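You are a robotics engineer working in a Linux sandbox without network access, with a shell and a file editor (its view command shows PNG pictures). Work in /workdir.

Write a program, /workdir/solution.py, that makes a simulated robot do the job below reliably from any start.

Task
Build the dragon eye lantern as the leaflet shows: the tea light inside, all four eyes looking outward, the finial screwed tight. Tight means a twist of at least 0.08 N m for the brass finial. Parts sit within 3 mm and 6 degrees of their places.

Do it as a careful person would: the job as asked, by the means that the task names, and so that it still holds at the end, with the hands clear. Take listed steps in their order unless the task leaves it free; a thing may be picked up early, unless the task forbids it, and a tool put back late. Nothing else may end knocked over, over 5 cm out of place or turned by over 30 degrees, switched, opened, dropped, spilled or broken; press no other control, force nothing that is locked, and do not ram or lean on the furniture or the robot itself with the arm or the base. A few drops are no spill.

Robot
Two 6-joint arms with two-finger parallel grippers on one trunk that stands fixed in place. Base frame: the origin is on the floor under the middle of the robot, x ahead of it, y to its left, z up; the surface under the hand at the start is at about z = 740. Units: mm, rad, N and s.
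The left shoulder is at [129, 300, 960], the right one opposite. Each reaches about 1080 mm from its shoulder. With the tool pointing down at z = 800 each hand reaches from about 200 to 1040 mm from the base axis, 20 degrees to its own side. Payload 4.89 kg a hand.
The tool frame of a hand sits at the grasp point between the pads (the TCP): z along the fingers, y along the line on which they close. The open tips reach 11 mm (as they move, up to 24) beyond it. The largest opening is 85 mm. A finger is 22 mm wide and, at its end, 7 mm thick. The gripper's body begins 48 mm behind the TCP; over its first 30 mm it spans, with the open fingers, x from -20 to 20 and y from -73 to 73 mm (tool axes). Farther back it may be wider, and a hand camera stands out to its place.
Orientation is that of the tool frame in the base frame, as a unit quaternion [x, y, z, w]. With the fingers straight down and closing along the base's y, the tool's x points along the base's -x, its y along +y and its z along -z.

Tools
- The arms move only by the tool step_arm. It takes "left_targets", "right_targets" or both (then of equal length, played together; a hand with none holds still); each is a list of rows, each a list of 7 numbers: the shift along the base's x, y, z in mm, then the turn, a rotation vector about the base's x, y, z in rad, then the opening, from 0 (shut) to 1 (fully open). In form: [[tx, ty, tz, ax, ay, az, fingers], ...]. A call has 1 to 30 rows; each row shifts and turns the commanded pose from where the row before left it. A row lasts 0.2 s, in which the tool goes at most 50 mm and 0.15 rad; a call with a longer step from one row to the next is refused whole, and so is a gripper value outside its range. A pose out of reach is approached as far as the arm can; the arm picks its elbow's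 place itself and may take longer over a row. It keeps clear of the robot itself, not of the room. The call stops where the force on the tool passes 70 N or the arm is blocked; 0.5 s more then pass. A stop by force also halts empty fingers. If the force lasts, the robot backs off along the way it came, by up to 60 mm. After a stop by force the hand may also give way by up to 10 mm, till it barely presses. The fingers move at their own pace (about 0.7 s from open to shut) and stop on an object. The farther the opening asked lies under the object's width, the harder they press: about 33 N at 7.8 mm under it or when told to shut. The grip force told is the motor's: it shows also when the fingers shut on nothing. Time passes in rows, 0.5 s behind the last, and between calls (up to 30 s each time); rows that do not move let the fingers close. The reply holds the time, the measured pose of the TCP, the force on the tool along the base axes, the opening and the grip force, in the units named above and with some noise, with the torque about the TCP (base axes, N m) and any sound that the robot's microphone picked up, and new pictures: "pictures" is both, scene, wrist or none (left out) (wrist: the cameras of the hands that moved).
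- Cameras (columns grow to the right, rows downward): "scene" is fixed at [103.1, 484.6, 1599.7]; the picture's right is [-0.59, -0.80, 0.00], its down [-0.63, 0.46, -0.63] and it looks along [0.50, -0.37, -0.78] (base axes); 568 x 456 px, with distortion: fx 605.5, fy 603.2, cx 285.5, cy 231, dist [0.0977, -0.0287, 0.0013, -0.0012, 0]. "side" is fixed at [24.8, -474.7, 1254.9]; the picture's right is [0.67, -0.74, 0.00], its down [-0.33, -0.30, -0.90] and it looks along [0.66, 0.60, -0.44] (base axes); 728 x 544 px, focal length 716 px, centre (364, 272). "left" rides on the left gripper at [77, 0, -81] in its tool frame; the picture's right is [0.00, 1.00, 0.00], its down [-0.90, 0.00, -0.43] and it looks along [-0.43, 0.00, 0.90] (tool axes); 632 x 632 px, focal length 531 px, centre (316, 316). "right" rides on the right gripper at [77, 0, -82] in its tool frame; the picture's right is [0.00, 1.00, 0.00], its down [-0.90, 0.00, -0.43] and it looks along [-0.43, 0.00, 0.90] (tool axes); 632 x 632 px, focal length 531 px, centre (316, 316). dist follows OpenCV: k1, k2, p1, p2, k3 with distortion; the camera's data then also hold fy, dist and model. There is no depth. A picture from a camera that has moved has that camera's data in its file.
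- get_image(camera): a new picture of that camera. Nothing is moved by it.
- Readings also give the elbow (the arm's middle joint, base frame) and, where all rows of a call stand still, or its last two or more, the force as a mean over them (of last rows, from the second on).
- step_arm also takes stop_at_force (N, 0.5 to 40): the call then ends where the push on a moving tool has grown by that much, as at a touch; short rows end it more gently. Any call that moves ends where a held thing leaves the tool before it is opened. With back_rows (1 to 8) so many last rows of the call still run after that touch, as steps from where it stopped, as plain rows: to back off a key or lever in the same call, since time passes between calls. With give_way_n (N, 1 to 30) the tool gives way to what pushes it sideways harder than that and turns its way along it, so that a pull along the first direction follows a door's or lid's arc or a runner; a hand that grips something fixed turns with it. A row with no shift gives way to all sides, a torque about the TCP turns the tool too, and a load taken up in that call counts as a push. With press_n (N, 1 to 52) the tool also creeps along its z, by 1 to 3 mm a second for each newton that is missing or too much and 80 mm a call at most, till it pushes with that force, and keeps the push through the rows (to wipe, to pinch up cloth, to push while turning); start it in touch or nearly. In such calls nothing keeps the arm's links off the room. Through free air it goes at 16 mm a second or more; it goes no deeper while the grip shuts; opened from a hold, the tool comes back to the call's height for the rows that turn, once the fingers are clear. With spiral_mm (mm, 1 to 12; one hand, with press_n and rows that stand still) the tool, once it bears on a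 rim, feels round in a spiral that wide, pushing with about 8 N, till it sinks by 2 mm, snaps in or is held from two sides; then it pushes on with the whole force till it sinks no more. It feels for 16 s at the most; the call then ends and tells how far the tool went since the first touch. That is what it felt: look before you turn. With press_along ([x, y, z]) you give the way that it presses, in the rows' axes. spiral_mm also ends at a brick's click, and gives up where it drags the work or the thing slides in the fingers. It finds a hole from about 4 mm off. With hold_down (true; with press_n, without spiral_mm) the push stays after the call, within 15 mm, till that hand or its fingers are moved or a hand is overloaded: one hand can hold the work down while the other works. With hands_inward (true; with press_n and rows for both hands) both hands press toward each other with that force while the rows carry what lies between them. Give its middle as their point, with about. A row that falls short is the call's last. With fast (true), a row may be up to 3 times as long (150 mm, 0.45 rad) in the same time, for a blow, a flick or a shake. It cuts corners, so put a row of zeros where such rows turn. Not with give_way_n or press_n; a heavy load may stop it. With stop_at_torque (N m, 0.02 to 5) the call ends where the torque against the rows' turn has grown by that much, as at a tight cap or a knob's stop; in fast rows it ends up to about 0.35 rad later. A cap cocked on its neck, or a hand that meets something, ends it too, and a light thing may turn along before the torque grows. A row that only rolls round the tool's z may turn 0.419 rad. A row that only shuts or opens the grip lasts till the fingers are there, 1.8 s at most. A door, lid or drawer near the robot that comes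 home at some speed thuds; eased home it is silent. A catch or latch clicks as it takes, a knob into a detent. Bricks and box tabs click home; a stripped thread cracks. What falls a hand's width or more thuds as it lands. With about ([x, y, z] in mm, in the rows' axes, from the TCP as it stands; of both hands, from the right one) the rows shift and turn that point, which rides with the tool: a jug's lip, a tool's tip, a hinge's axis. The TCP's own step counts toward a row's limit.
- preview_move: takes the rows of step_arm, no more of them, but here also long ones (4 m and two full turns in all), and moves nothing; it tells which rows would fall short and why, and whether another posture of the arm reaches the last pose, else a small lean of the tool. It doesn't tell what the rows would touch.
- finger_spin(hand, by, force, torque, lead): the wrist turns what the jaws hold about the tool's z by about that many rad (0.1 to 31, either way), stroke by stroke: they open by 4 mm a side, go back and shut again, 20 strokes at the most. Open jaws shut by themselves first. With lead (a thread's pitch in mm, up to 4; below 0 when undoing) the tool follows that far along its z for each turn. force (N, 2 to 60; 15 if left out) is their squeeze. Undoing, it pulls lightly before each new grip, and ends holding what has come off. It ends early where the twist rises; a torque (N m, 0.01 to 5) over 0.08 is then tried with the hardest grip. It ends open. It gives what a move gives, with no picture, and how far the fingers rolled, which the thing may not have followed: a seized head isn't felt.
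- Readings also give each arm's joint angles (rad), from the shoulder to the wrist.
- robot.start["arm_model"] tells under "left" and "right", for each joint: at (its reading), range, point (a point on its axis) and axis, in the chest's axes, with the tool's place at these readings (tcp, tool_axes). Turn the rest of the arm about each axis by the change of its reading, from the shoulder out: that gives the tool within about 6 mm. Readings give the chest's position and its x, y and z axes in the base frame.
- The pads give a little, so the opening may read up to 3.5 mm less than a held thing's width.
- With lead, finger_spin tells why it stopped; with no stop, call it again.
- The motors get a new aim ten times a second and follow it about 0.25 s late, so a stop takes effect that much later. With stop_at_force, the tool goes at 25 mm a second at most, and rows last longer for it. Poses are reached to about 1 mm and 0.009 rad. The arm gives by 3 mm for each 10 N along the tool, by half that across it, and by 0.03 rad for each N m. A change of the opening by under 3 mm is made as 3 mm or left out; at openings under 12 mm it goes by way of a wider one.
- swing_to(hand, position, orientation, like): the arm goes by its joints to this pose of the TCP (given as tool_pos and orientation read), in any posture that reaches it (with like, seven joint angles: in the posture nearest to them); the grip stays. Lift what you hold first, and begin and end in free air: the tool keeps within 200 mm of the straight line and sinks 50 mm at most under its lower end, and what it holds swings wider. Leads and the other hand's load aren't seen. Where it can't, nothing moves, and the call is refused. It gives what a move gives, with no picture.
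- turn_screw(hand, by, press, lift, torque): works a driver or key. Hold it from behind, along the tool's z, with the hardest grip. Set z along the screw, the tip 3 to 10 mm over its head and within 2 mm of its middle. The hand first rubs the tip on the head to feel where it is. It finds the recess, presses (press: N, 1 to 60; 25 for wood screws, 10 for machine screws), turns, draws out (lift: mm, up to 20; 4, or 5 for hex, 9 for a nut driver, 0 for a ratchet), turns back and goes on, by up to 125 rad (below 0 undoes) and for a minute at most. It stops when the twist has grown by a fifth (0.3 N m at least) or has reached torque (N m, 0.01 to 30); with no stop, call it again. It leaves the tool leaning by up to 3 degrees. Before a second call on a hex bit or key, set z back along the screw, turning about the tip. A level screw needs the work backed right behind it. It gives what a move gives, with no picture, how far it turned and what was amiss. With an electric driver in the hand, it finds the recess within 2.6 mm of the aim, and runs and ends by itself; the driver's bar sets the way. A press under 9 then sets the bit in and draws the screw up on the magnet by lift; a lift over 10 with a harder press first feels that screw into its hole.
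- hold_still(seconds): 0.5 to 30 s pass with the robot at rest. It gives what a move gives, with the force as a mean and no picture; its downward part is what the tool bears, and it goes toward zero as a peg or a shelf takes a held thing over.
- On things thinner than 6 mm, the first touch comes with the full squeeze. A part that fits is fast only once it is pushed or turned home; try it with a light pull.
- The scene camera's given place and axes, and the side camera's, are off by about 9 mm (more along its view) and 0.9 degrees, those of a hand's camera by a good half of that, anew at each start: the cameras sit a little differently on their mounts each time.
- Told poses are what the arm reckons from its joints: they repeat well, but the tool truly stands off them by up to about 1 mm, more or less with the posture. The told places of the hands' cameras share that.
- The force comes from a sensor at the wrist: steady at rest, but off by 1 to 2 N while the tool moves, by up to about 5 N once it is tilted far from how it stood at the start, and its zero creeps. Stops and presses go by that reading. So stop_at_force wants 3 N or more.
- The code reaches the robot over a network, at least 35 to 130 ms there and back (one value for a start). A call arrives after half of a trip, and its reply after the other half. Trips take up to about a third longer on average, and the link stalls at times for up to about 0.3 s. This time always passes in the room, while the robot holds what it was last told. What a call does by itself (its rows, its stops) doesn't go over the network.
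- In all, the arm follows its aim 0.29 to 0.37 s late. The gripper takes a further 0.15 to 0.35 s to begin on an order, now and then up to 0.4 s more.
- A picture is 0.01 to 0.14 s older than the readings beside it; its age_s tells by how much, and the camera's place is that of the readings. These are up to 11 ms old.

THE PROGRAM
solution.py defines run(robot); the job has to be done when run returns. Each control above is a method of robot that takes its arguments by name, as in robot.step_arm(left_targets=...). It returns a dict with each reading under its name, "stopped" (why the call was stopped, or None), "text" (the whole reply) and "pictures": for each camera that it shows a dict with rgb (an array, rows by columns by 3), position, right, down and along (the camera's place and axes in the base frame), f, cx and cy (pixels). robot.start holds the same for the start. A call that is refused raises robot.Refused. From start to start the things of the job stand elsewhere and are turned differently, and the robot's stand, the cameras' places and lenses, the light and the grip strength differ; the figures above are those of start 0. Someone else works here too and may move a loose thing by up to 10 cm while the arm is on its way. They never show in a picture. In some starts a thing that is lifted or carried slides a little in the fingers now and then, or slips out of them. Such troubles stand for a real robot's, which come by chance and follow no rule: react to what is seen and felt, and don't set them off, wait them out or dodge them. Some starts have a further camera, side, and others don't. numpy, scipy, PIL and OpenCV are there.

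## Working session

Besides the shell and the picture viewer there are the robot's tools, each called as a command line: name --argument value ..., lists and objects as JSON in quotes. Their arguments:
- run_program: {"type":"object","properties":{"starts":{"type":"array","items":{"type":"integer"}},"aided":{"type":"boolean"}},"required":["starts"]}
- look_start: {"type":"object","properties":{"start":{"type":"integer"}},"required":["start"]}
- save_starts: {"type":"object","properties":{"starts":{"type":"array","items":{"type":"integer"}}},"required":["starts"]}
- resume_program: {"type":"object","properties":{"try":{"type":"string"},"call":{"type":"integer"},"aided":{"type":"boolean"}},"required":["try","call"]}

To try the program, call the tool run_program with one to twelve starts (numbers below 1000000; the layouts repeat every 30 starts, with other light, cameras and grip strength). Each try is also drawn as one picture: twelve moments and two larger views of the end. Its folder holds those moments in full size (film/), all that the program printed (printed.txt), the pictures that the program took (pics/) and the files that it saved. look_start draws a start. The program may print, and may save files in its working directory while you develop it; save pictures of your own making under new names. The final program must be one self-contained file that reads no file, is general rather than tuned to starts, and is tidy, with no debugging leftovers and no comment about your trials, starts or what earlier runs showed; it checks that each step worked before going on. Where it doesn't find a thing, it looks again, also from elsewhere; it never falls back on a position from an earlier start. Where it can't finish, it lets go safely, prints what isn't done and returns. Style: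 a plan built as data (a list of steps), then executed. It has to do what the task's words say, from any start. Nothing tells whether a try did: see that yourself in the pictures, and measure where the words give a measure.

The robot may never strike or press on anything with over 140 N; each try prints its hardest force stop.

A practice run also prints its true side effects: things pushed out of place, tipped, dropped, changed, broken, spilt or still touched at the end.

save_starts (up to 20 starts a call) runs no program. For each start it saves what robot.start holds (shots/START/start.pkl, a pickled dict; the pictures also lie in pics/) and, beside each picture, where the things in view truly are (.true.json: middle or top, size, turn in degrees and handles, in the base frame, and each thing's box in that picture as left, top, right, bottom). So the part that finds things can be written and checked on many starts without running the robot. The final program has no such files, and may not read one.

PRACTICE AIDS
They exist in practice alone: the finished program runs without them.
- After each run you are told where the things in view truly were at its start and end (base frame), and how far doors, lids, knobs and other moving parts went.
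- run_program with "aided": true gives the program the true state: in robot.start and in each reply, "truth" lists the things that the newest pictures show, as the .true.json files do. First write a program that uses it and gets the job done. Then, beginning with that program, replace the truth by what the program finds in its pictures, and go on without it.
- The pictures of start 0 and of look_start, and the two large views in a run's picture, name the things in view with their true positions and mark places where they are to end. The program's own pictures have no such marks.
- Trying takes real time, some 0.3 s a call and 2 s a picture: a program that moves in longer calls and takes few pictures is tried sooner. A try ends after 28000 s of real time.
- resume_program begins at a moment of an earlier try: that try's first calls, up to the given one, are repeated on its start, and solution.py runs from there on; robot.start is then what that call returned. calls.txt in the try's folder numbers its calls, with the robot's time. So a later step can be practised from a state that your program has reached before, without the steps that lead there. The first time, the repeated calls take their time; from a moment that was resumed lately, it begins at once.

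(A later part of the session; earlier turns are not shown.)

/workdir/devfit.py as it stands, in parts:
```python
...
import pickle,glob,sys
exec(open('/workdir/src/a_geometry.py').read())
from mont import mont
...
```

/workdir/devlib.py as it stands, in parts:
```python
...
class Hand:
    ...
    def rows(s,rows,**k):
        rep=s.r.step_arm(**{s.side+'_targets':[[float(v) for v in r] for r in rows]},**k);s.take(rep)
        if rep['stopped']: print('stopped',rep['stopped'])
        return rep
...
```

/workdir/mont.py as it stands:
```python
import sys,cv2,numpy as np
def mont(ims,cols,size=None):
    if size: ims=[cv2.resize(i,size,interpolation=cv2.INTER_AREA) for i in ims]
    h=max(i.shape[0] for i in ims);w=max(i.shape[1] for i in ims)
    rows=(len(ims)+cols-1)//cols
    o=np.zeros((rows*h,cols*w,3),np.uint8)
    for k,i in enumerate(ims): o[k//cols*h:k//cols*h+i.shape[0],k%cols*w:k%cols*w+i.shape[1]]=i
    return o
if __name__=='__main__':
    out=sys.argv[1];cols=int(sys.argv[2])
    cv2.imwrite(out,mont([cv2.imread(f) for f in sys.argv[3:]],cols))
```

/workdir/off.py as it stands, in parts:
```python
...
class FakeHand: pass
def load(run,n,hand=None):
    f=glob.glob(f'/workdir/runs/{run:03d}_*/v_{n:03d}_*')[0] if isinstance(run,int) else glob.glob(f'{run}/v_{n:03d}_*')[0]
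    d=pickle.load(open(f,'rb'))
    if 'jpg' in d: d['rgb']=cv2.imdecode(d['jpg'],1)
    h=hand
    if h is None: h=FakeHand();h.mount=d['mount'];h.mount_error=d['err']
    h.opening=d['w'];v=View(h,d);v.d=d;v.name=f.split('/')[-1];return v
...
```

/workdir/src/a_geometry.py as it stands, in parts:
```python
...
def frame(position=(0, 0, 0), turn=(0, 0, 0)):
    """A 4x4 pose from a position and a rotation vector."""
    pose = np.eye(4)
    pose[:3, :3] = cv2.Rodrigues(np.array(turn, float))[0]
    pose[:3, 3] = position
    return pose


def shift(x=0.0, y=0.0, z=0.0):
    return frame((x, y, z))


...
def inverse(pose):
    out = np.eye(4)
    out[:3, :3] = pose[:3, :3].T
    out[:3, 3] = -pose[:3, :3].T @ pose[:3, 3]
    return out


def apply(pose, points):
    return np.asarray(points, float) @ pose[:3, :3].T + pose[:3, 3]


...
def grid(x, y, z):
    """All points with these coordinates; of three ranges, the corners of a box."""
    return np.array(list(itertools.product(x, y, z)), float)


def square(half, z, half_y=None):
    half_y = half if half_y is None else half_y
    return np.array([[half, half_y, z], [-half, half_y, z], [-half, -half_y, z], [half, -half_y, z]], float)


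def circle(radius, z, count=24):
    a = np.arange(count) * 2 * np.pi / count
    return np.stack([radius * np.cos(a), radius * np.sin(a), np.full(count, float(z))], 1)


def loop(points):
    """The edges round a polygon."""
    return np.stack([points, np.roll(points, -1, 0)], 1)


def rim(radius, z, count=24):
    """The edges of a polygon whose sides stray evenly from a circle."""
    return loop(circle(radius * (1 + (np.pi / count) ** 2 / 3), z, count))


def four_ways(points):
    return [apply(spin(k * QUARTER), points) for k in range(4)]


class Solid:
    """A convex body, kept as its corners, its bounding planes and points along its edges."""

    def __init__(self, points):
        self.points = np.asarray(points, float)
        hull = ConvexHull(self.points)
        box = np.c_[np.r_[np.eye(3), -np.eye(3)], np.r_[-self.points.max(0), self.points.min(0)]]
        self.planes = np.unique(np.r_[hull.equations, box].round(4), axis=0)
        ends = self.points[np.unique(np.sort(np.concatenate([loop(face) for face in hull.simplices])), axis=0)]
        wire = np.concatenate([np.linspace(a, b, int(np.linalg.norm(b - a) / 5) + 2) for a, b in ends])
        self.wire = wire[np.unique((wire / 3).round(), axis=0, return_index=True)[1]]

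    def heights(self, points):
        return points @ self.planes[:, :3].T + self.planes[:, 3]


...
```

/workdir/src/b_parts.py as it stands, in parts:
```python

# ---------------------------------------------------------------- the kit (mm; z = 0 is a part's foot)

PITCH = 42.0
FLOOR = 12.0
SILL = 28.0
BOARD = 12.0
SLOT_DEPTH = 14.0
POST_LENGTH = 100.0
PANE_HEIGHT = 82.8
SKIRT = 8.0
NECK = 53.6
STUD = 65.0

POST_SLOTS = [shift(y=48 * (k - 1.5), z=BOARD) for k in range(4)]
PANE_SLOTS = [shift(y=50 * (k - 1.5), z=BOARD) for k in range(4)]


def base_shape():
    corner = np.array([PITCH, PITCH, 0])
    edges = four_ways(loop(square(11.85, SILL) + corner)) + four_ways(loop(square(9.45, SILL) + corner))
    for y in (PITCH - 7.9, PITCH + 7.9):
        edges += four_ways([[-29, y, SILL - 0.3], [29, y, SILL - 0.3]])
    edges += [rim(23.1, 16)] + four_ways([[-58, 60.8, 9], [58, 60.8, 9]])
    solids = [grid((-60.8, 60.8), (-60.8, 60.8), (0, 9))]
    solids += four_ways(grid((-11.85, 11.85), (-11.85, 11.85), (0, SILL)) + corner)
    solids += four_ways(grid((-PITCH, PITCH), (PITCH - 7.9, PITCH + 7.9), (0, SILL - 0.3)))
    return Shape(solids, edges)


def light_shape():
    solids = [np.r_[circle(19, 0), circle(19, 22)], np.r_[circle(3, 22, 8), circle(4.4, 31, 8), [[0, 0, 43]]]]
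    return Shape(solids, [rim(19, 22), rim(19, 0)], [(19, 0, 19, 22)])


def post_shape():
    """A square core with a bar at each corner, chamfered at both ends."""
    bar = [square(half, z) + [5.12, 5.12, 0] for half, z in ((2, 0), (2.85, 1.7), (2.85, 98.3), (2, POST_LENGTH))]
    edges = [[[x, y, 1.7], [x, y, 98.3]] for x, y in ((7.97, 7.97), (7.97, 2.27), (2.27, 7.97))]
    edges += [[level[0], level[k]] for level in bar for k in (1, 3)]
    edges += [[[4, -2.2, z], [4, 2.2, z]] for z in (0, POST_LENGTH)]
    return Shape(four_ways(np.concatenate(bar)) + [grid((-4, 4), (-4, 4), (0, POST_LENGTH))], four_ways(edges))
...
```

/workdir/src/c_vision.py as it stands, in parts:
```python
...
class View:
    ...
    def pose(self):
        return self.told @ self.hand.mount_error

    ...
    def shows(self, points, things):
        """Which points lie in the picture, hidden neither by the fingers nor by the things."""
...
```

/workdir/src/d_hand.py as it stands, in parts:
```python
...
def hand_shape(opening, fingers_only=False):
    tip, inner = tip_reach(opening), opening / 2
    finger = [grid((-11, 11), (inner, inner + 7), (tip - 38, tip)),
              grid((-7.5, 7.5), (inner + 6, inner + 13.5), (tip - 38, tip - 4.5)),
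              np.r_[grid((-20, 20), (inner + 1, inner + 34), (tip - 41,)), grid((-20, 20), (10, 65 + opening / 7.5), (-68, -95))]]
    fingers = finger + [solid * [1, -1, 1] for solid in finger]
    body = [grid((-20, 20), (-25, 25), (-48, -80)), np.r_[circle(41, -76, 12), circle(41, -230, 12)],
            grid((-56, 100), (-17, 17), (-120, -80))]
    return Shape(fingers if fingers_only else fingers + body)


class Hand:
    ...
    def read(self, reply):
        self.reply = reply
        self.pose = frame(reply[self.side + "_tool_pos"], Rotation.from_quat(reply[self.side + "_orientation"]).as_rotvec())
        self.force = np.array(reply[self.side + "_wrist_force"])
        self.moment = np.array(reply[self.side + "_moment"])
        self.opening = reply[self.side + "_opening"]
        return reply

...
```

View /workdir/v/a.png

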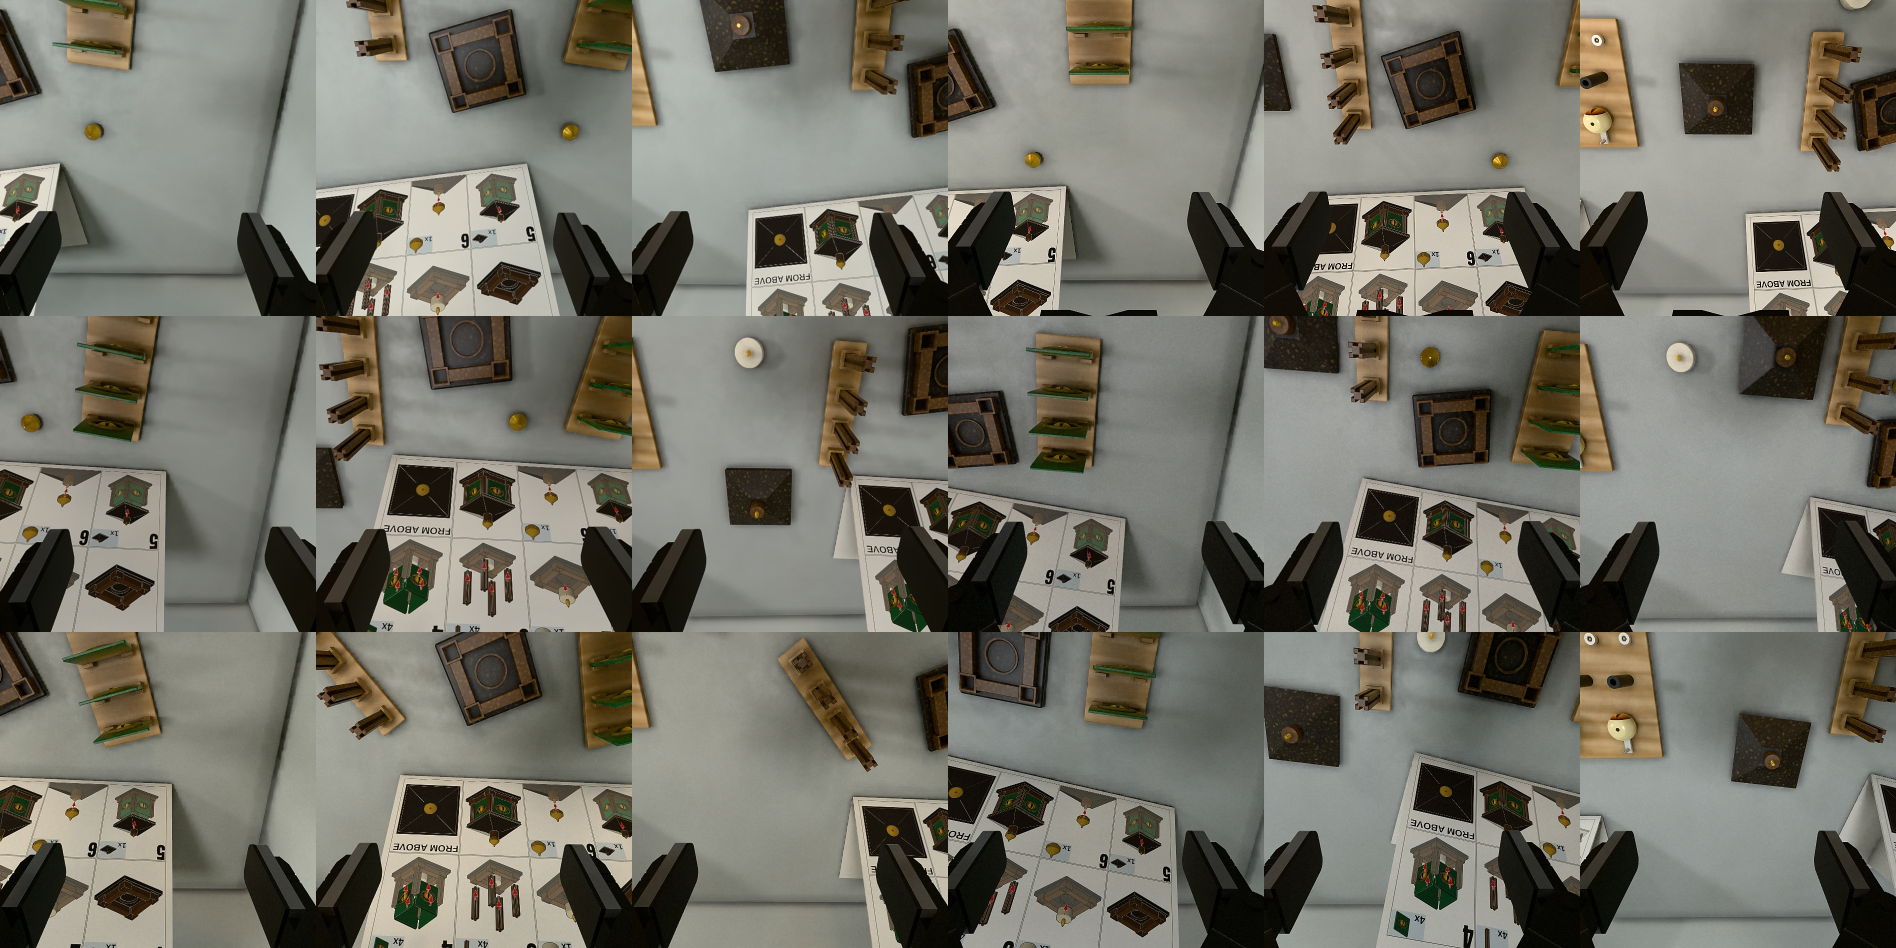

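View /workdir/v/b.png

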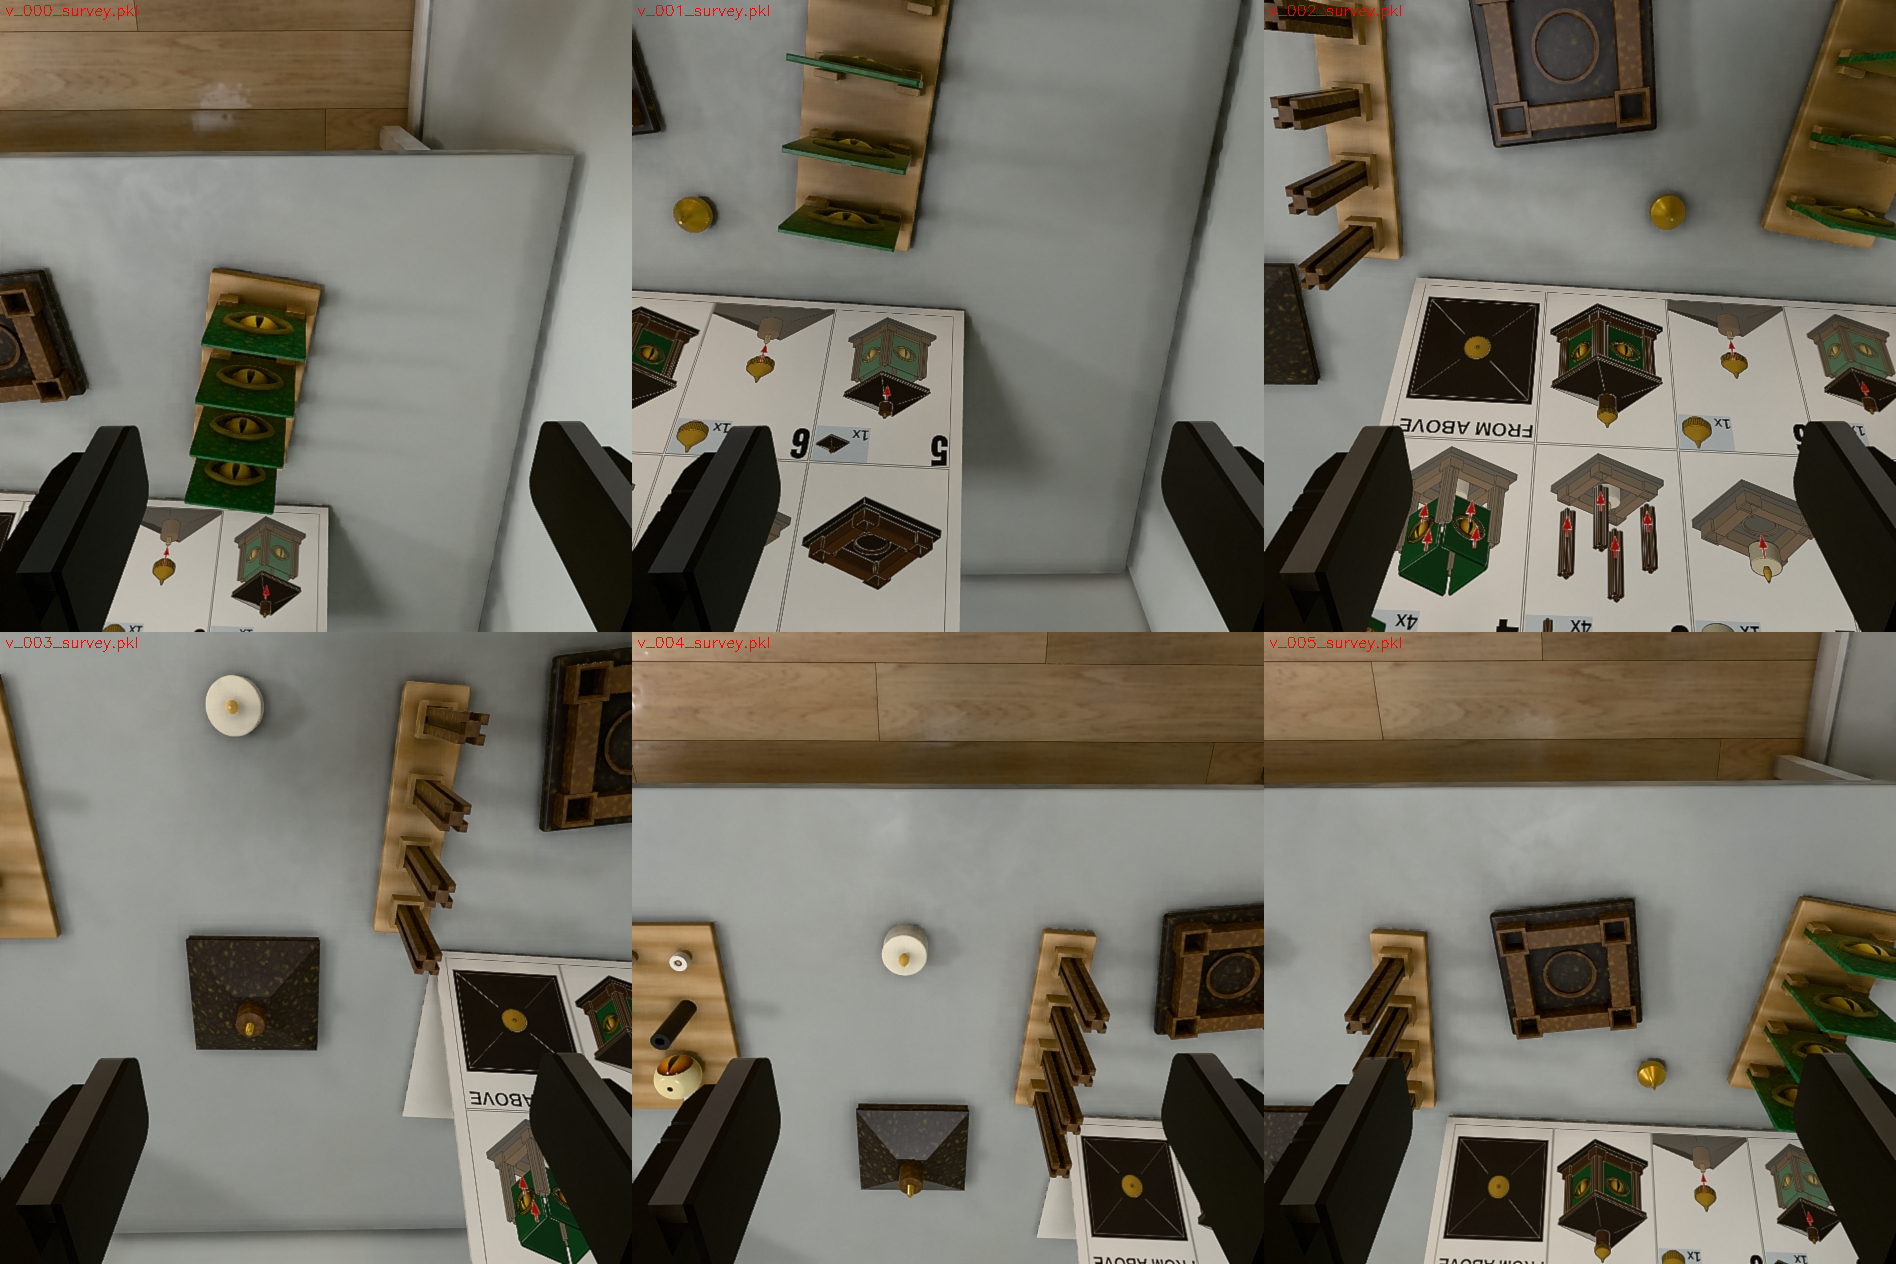

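```bash
cd /workdir && python - <<'E'
s=open('src/a_geometry.py').read()
i=s.index('class Solid:')
s=s[:i]+'''def bounding_planes(points):
    """The planes of a convex body and of the box round it, each as an outward normal and an offset."""
    box = np.c_[np.r_[np.eye(3), -np.eye(3)], np.r_[-points.max(0), points.min(0)]]
    return np.unique(np.r_[ConvexHull(points).equations, box].round(4), axis=0)


class Shape:
    """What a thing fills and looks like: convex solids, each with its colour, edges, and cones that show an outline."""

    def __init__(self, solids, edges=(), cones=()):
        self.solids, self.cones = solids, cones
        self.edges = np.concatenate([np.zeros((0, 2, 3))] + [np.reshape(e, (-1, 2, 3)) for e in edges])
        self.colours = np.array([colour for colour, _ in solids])
        planes = [bounding_planes(points) for _, points in solids]
        self.planes, self.firsts = np.concatenate(planes), np.cumsum([0] + [len(p) for p in planes[:-1]])
        self.points = np.concatenate([points for _, points in solids])
        self.low, self.high = self.points.min(0), self.points.max(0)
        self.middle = (self.low + self.high) / 2
        self.radius = np.linalg.norm(self.points - self.middle, axis=1).max()

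    @functools.cached_property
    def wire(self):
        """Points a few millimetres apart along the edges of the solids."""
        ends = np.concatenate([loop(points[face]) for _, points in self.solids for face in ConvexHull(points).simplices])
        wire = np.concatenate([np.linspace(a, b, int(np.linalg.norm(b - a) / 5) + 2) for a, b in ends])
        return wire[np.unique((wire / 2).round(), axis=0, return_index=True)[1]]

    def heights(self, points):
        return points @ self.planes[:, :3].T + self.planes[:, 3]

    def distance(self, points, most):
        """A lower bound of the points' least distance from the solids, told up to most."""
        near = points[((points > self.low - most) & (points < self.high + most)).all(1)]
        return np.maximum.reduceat(self.heights(near), self.firsts, axis=1).min(initial=most)

    def cast(self, eye, points, margin=0.0):
        """For the lines from the eye to the points, at which share of its length each one enters each solid."""
        rate = (points - eye) @ self.planes[:, :3].T
        rate[np.abs(rate) < 1e-9] = 1e-9
        crossing = (margin - self.heights(eye)) / rate
        enter = np.maximum.reduceat(np.where(rate < 0, crossing, 0), self.firsts, axis=1).clip(0)
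        leave = np.minimum.reduceat(np.where(rate > 0, crossing, 1), self.firsts, axis=1).clip(None, 1)
        return np.where(enter < leave, enter, np.inf)

    def hides(self, points, eye, margin):
        """Which points are hidden from the eye by the solids, grown by margin."""
        rays = eye - points
        along = np.clip(((self.middle - points) * rays).sum(1) / (rays ** 2).sum(1), 0, 1)
        hidden = np.linalg.norm(points + along[:, None] * rays - self.middle, axis=1) < self.radius + 3
        hidden[hidden] = self.cast(eye, points[hidden], margin).min(1) < 1
        return hidden

    def edges_from(self, eye):
        """The edges and the outlines of the cones, as seen from a point in the shape's frame."""
        found = [self.edges]
        for r0, z0, r1, z1 in self.cones:
            cosine = (r0 + (r1 - r0) * (eye[2] - z0) / (z1 - z0)) / max(np.hypot(*eye[:2]), 1e-6)
            if abs(cosine) < 1:
                for a in np.arctan2(eye[1], eye[0]) + np.arccos(cosine) * np.array([1, -1]):
                    c, s = np.cos(a), np.sin(a)
                    found.append([[[r0 * c, r0 * s, z0], [r1 * c, r1 * s, z1]]])
        return np.concatenate(found)


def joined(placed):
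    """One shape made of several, each with its pose; only cones that stand on the z axis keep their outline."""
    return Shape([(colour, apply(pose, points)) for shape, pose in placed for colour, points in shape.solids],
                 [apply(pose, shape.edges) for shape, pose in placed],
                 [(r0, z0 + pose[2, 3], r1, z1 + pose[2, 3]) for shape, pose in placed for r0, z0, r1, z1 in shape.cones])


def gap(shape, pose, other, other_pose, most):
    """The room between two shapes, told up to most; below zero where they overlap."""
    between = inverse(other_pose) @ pose
    if np.linalg.norm(apply(between, shape.middle) - other.middle) > shape.radius + other.radius + most:
        return most
    return min(other.distance(apply(between, shape.wire), most), shape.distance(apply(inverse(between), other.wire), most))
'''
s=s.replace('''def four_ways(points):''','''def painted(colour, *solids):
    return [(colour, np.asarray(points, float)) for points in solids]


def four_ways(points):''')
open('src/a_geometry.py','w').write(s)

open('src/b_parts.py','w').write('''

# ---------------------------------------------------------------- the kit (mm; z = 0 is a part's foot)

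TABLE = 740.0
PITCH = 42.0
FLOOR = 12.0
SILL = 28.0
BOARD = 12.0
SLOT_DEPTH = 14.0
POST_LENGTH = 100.0
PANE_HEIGHT = 82.8
SKIRT = 8.0
NECK = 53.6
STUD = 65.0

BARE, DARK, BROWN, WOOD, GREEN, GOLD, WHITE = range(7)

POST_SLOTS = [shift(y=48 * (k - 1.5), z=BOARD) for k in range(4)]
PANE_SLOTS = [shift(y=50 * (k - 1.5), z=BOARD) for k in range(4)]


def base_shape():
    corner = np.array([PITCH, PITCH, 0])
    edges = four_ways(loop(square(11.85, SILL) + corner)) + four_ways(loop(square(9.45, SILL) + corner))
    for y in (PITCH - 7.9, PITCH + 7.9):
        edges += four_ways([[-29, y, SILL - 0.3], [29, y, SILL - 0.3]])
    edges += [rim(23.1, 16)] + four_ways([[-58, 60.8, 9], [58, 60.8, 9]])
    plate = grid((-60.8, 60.8), (-60.8, 60.8), (0, 9))
    sockets = four_ways(grid((-11.85, 11.85), (-11.85, 11.85), (0, SILL)) + corner)
    sills = four_ways(grid((-PITCH, PITCH), (PITCH - 7.9, PITCH + 7.9), (0, SILL - 0.3)))
    return Shape(painted(DARK, plate, *sockets) + painted(BROWN, *sills), edges)


def light_shape():
    body, flame = np.r_[circle(19, 0), circle(19, 22)], np.r_[circle(3, 22, 8), circle(4.4, 31, 8), [[0, 0, 43]]]
    return Shape(painted(WHITE, body) + painted(GOLD, flame), [rim(19, 22), rim(19, 0)], [(19, 0, 19, 22)])


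def post_shape():
    """A square core with a bar at each corner, chamfered at both ends."""
    bar = [square(half, z) + [5.12, 5.12, 0] for half, z in ((2, 0), (2.85, 1.7), (2.85, 98.3), (2, POST_LENGTH))]
    edges = [[[x, y, 1.7], [x, y, 98.3]] for x, y in ((7.97, 7.97), (7.97, 2.27), (2.27, 7.97))]
    edges += [[level[0], level[k]] for level in bar for k in (1, 3)]
    edges += [[[4, -2.2, z], [4, 2.2, z]] for z in (0, POST_LENGTH)]
    return Shape(painted(BROWN, *four_ways(np.concatenate(bar)), grid((-4, 4), (-4, 4), (0, POST_LENGTH))), four_ways(edges))


def pane_shape():
    """A plate with tapered ends; its eye looks along -y."""
    levels = [square(35.85, 0, 1.0), square(37.3, 3, 1.96), square(37.3, PANE_HEIGHT - 3, 1.96), square(35.85, PANE_HEIGHT, 1.0)]
    edges = [np.stack(pair, 1) for pair in zip(levels, levels[1:])]
    edges += [loop(levels[0]), loop(levels[1])[1::2], loop(levels[2])[1::2], loop(levels[3])]
    oval = circle(1, 0, 16)[:, [0, 2, 1]]
    eye, iris = (np.concatenate([oval * [w, 0, h] + [0, y, PANE_HEIGHT / 2] for w, h, y in rings])
                 for rings in (((28, 17.5, -2), (26, 15, -6)), ((16, 10, -2), (14, 9, -6.5))))
    return Shape(painted(GREEN, np.concatenate(levels)) + painted(BROWN, eye) + painted(GOLD, iris), edges)


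def roof_shape():
    eave, crown = square(57.1, 10.8), square(12.3, 35.5)
    solids = (painted(DARK, np.r_[square(56, 0), square(57.1, SKIRT), eave, crown])
              + painted(BROWN, np.r_[circle(11.9, 35), circle(11.9, NECK)])
              + painted(GOLD, np.r_[circle(3, NECK, 8), circle(3, STUD, 8)]))
    return Shape(solids, [loop(eave), np.stack([eave, crown], 1), rim(11.9, NECK)], [(11.9, 35.5, 11.9, NECK), (3, 54, 3, 64)])


def finial_shape():
    solids = painted(GOLD, np.r_[circle(13.4, 4.8), circle(13.4, 12.5), circle(2.85, 24)], np.r_[circle(8.7, 0), circle(8.7, 4.8)],
                     np.r_[circle(2.85, 24, 8), circle(0.9, 30.8, 8)])
    cones = [(13.5, 4.8, 13.5, 13), (13.1, 13, 2.85, 24), (2.85, 24, 0.9, 30.8)]
    return Shape(solids, [rim(13.5, 4.8), rim(13.4, 13)], cones)


def holder_shape(half_width, half_length, blocks):
    """A board with blocks on it, each given by its middle and its half sides."""
    tops = [square(a, BOARD + SLOT_DEPTH, b) + [x, y, 0] for x, y, a, b in blocks] + [square(half_width, 10.5, half_length)]
    return Shape(painted(WOOD, *(np.r_[top, top * [1, 1, 0]] for top in tops)), [loop(top) for top in tops])


def leaflet_shape():
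    """A printed sheet on a stand; it faces -y and its lower edge is the x axis."""
    slope = frame(turn=(1.05, 0, 0))
    sheet = apply(slope, grid((-212, 212), (0, 297), (0,)))
    drawings = [apply(slope, grid(x, y, (0, 0.5))) for x, y in (((107, 198), (19, 110)), ((15, 87), (30, 90)), ((-185, -120), (172, 212)))]
    lines = [[[x, 7, 1], [x, 272, 1]] for x in (-202, -100, 1, 102, 203)] + [[[-202, y, 1], [203, y, 1]] for y in (7, 139, 272)]
    return Shape(painted(WHITE, np.r_[sheet, sheet * [1, 1, 0]]) + painted(DARK, *drawings), [apply(slope, lines)])


SHAPES = {
    "base": base_shape(),
    "light": light_shape(),
    "post": post_shape(),
    "pane": pane_shape(),
    "roof": roof_shape(),
    "finial": finial_shape(),
    "post holder": holder_shape(23, 95, [(0, slot[1, 3], 12.05, 12.05) for slot in POST_SLOTS]),
    "pane holder": holder_shape(46.1, 100, [(x, slot[1, 3] + y, 7.7, 2.15)
                                            for slot in PANE_SLOTS for x in (-28.1, 28.1) for y in (-5.25, 5.25)]),
    "leaflet": leaflet_shape(),
}


class Thing:
    def __init__(self, kind, pose):
        self.kind, self.shape, self.pose = kind, SHAPES[kind], pose
''')
s=open('src/d_hand.py').read()
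s=s.replace("return Shape(fingers if fingers_only else fingers + body)","return Shape(painted(DARK, *(fingers if fingers_only else fingers + body)))")
open('src/d_hand.py','w').write(s)
E
cat >> off.py <<'E'
NAMES={'lantern base':'base','electric tea light':'light','grooved post':'post','eye pane':'pane','lantern roof':'roof','brass finial':'finial','post holder':'post holder','pane holder':'pane holder','leaflet':'leaflet'}
def true_pose(t):
    p=frame([*t['centre'][:2],t['foot_top_z'][0]],[0,0,np.radians(t['yaw'])])
    return p@shift(y=-93) if t['name']=='leaflet' else p
def survey(run,calibrated=True):
    h=FakeHand();v=load(run,11);h.mount=v.hand.mount;h.mount_error=v.hand.mount_error if calibrated else np.eye(4)
    vs=[load(run,n,h) for n in range(12)];T={}
    for v in vs:
        for t in v.d['truth']:
            if t['name'] in NAMES: T[t['name'],round(t['centre'][0]/5)]=Thing(NAMES[t['name']],true_pose(t))
    return vs,list(T.values())
RUNS=sorted(glob.glob('/workdir/runs/009_*')+glob.glob('/workdir/runs/010_*'))
E
cat > tmp.py <<'E'
exec(open('off.py').read())
data={}
for run in RUNS:
    vs,things=survey(run)
    scene=joined([(t.shape,t.pose) for t in things]);kinds=np.concatenate([[t.kind]*len(t.shape.solids) for t in things])
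    px=grid(np.arange(2,632,5),np.arange(2,632,5),(0,))[:,:2]
    whites=[];rows=[]
    for v in vs[:11]:
        d=np.c_[(px-v.centre)/v.focal,np.ones(len(px))]@v.pose[:3,:3].T;eye=v.pose[:3,3]
        pts=eye+d*((TABLE-eye[2])/d[:,2])[:,None]
        c=scene.cast(eye,pts);hit=c.min(1)<1;k=c.argmin(1)
        lab=np.where(hit,scene.colours[k],0);kind=np.where(hit,kinds[k],'table')
        ok=v.shows(pts,[(v.fingers,v.tool,4.)])&(hit|((pts[:,0]>345)&(pts[:,0]<900)&(pts[:,1]>-200)&(pts[:,1]<600)))
        rgb=cv2.GaussianBlur(v.image,(0,0),1.0)[px[:,1].astype(int),px[:,0].astype(int)]
        whites.append(np.median(rgb[ok&~hit],0));rows.append((lab[ok],kind[ok],rgb[ok]))
    W=np.median(whites[:6],0);print(run[-8:],W,np.array(whites)[:,1].round())
    for lab,kind,rgb in rows:
        for key in set(zip(kind,lab)): data.setdefault(key,[]).append(rgb[(kind==key[0])&(lab==key[1])]/W)
pickle.dump(data,open('colours.pkl','wb'))
def feat(c):
    s=c.mean(-1)+0.08
    return np.stack([np.log(s),(c[...,0]-c[...,1])/s,(c[...,1]-c[...,2])/s],-1)
for key in sorted(data,key=lambda k:k[1]):
    f=feat(np.concatenate(data[key]));print(f'{key[0]:12s}',key[1],f'{len(f):7d}',*[np.percentile(f[:,i],[5,25,50,75,95]) for i in range(3)])
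E
python tmp.py
```

```text
9_start1 [163.41 158.66 143.16] [151. 154. 163. 172. 167. 141. 167. 153. 166. 127. 160.]
_start12 [124.16 120.16 107.57] [107. 125. 134. 134. 113. 115. 120. 133. 126. 114. 121.]
_start13 [134.04 133.3  127.66] [138. 128. 125. 130. 142. 136. 137. 134. 125. 113. 139.]
_start17 [153.57 145.42 133.03] [153. 138. 131. 135. 160. 160. 131. 147. 152. 128. 131.]
0_start2 [142.8  147.53 141.8 ] [143. 156. 145. 150. 140. 152. 135. 139. 151. 131. 147.]
_start20 [137.77 139.2  134.46] [137. 127. 133. 147. 142. 141. 147. 129. 138. 130. 140.]
_start23 [135.35 132.89 123.09] [126. 126. 138. 129. 149. 136. 127. 121. 139. 119. 132.]
_start26 [135.34 135.59 124.11] [131. 136. 141. 134. 135. 137. 132. 138. 147. 126. 136.]
_start29 [127.19 132.29 128.59] [146. 118. 132. 132. 141. 132. 124. 151. 140. 120. 127.]
0_start3 [148.55 151.97 145.13] [147. 145. 149. 154. 163. 159. 168. 149. 149. 135. 148.]
0_start5 [138.35 140.02 130.17] [142. 134. 142. 145. 138. 138. 136. 137. 144. 141. 127.]
0_start8 [146.44 145.36 136.97] [140. 152. 141. 147. 143. 161. 154. 138. 157. 140. 141.]
table        0 1036532 [-0.54 -0.11  0.06  0.15  0.24] [-0.03 -0.01 -0.    0.01  0.19] [-0.04 -0.01 -0.    0.01  0.21]
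base         1  110496 [-2.18 -1.68 -1.27 -0.89 -0.51] [0.01 0.06 0.14 0.29 0.49] [-0.02  0.05  0.19  0.33  0.54]
leaflet      1   25876 [-1.73 -1.52 -1.37 -1.   -0.3 ] [-0.3   0.13  0.18  0.23  0.45] [0.05 0.16 0.23 0.3  0.71]
roof         1   20249 [-1.53 -1.31 -1.12 -0.91 -0.59] [0.04 0.11 0.15 0.19 0.27] [0.02 0.11 0.21 0.29 0.4 ]
pane         2    5526 [-1.68 -1.34 -1.09 -0.87 -0.48] [-0.05  0.16  0.22  0.3   0.42] [0.37 0.67 0.79 0.88 0.98]
base         2   58767 [-1.81 -1.11 -0.82 -0.58 -0.33] [0.18 0.28 0.36 0.43 0.55] [0.09 0.23 0.36 0.49 0.62]
post         2   20874 [-2.11 -1.42 -1.17 -0.86 -0.3 ] [0.11 0.31 0.41 0.47 0.56] [0.06 0.27 0.45 0.59 0.7 ]
roof         2     987 [-1.5  -1.14 -0.75 -0.6  -0.41] [0.23 0.3  0.35 0.44 0.58] [0.16 0.26 0.37 0.54 0.69]
pane holder  3   57592 [-1.14 -0.79 -0.55 -0.32 -0.08] [-0.    0.24  0.29  0.34  0.38] [0.2  0.33 0.46 0.57 0.74]
post holder  3   44326 [-1.02 -0.66 -0.28 -0.07  0.09] [0.18 0.23 0.26 0.32 0.43] [0.19 0.25 0.32 0.47 0.68]
pane         4   19437 [-1.66 -1.44 -1.23 -0.97 -0.45] [-1.26 -0.7  -0.12  0.25  0.41] [0.32 0.66 0.84 1.02 1.28]
pane         5    1388 [-1.66 -1.34 -1.05 -0.74 -0.24] [0.   0.2  0.26 0.32 0.39] [0.28 0.62 0.73 0.83 1.  ]
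finial       5    3200 [-0.87 -0.65 -0.54 -0.41 -0.02] [0.16 0.29 0.33 0.36 0.42] [0.41 0.76 0.92 0.98 1.02]
roof         5     110 [-0.68 -0.47 -0.31 -0.16  0.07] [0.18 0.29 0.32 0.36 0.4 ] [0.41 0.58 0.65 0.78 0.92]
light        5     264 [-0.38 -0.19 -0.05  0.08  0.29] [0.09 0.21 0.28 0.31 0.36] [0.12 0.37 0.52 0.63 0.71]
leaflet      6  116757 [-0.99 -0.27  0.26  0.35  0.42] [-0.01  0.03  0.04  0.05  0.17] [-0.01  0.02  0.02  0.06  0.22]
light        6    4669 [-0.47 -0.07  0.34  0.44  0.55] [0.02 0.05 0.06 0.07 0.1 ] [0.04 0.07 0.08 0.12 0.19]
```

```bash
cd /workdir && cat > tmp.py <<'E'
exec(open('off.py').read())
data=pickle.load(open('colours.pkl','rb'))
def feat(c):
    s=c.mean(-1)+0.08
    return np.stack([np.log(s),(c[...,0]-c[...,1])/s,(c[...,1]-c[...,2])/s],-1)
keys=[('table',0),('base',1),('roof',1),('post',2),('base',2),('post holder',3),('pane holder',3),('pane',4),('pane',2),('finial',5),('light',6),('leaflet',6)]
ims=[]
for key in keys:
    f=feat(np.concatenate(data[key]))
    row=[]
    for (i,ri),(j,rj) in (((2,(-.2,1.4)),(0,(-2.4,.8))),((2,(-.2,1.4)),(1,(-1.0,.6)))):
        h=np.histogram2d(f[:,j],f[:,i],(80,80),(rj,ri))[0];h=(255*(h/h.max())**.4).astype(np.uint8)[::-1]
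        im=cv2.applyColorMap(cv2.resize(h,(240,240),interpolation=cv2.INTER_NEAREST),cv2.COLORMAP_INFERNO)
        im[::30]|=60;im[:,::30]|=60
        cv2.putText(im,str(key)+' La'[j+1],(5,15),0,0.45,(255,255,255),1);row.append(im)
    ims+=row
cv2.imwrite('v/a.png',mont(ims,8))
v=load(7,36);a=v.image[...,::-1]
v=load('runs/010_start2',0);b=v.image[...,::-1]
cv2.imwrite('v/b.png',mont([(255*(x/255)**.6).astype(np.uint8) for x in (a,b)],2))
E
python tmp.py
```

```text
(no output)
```

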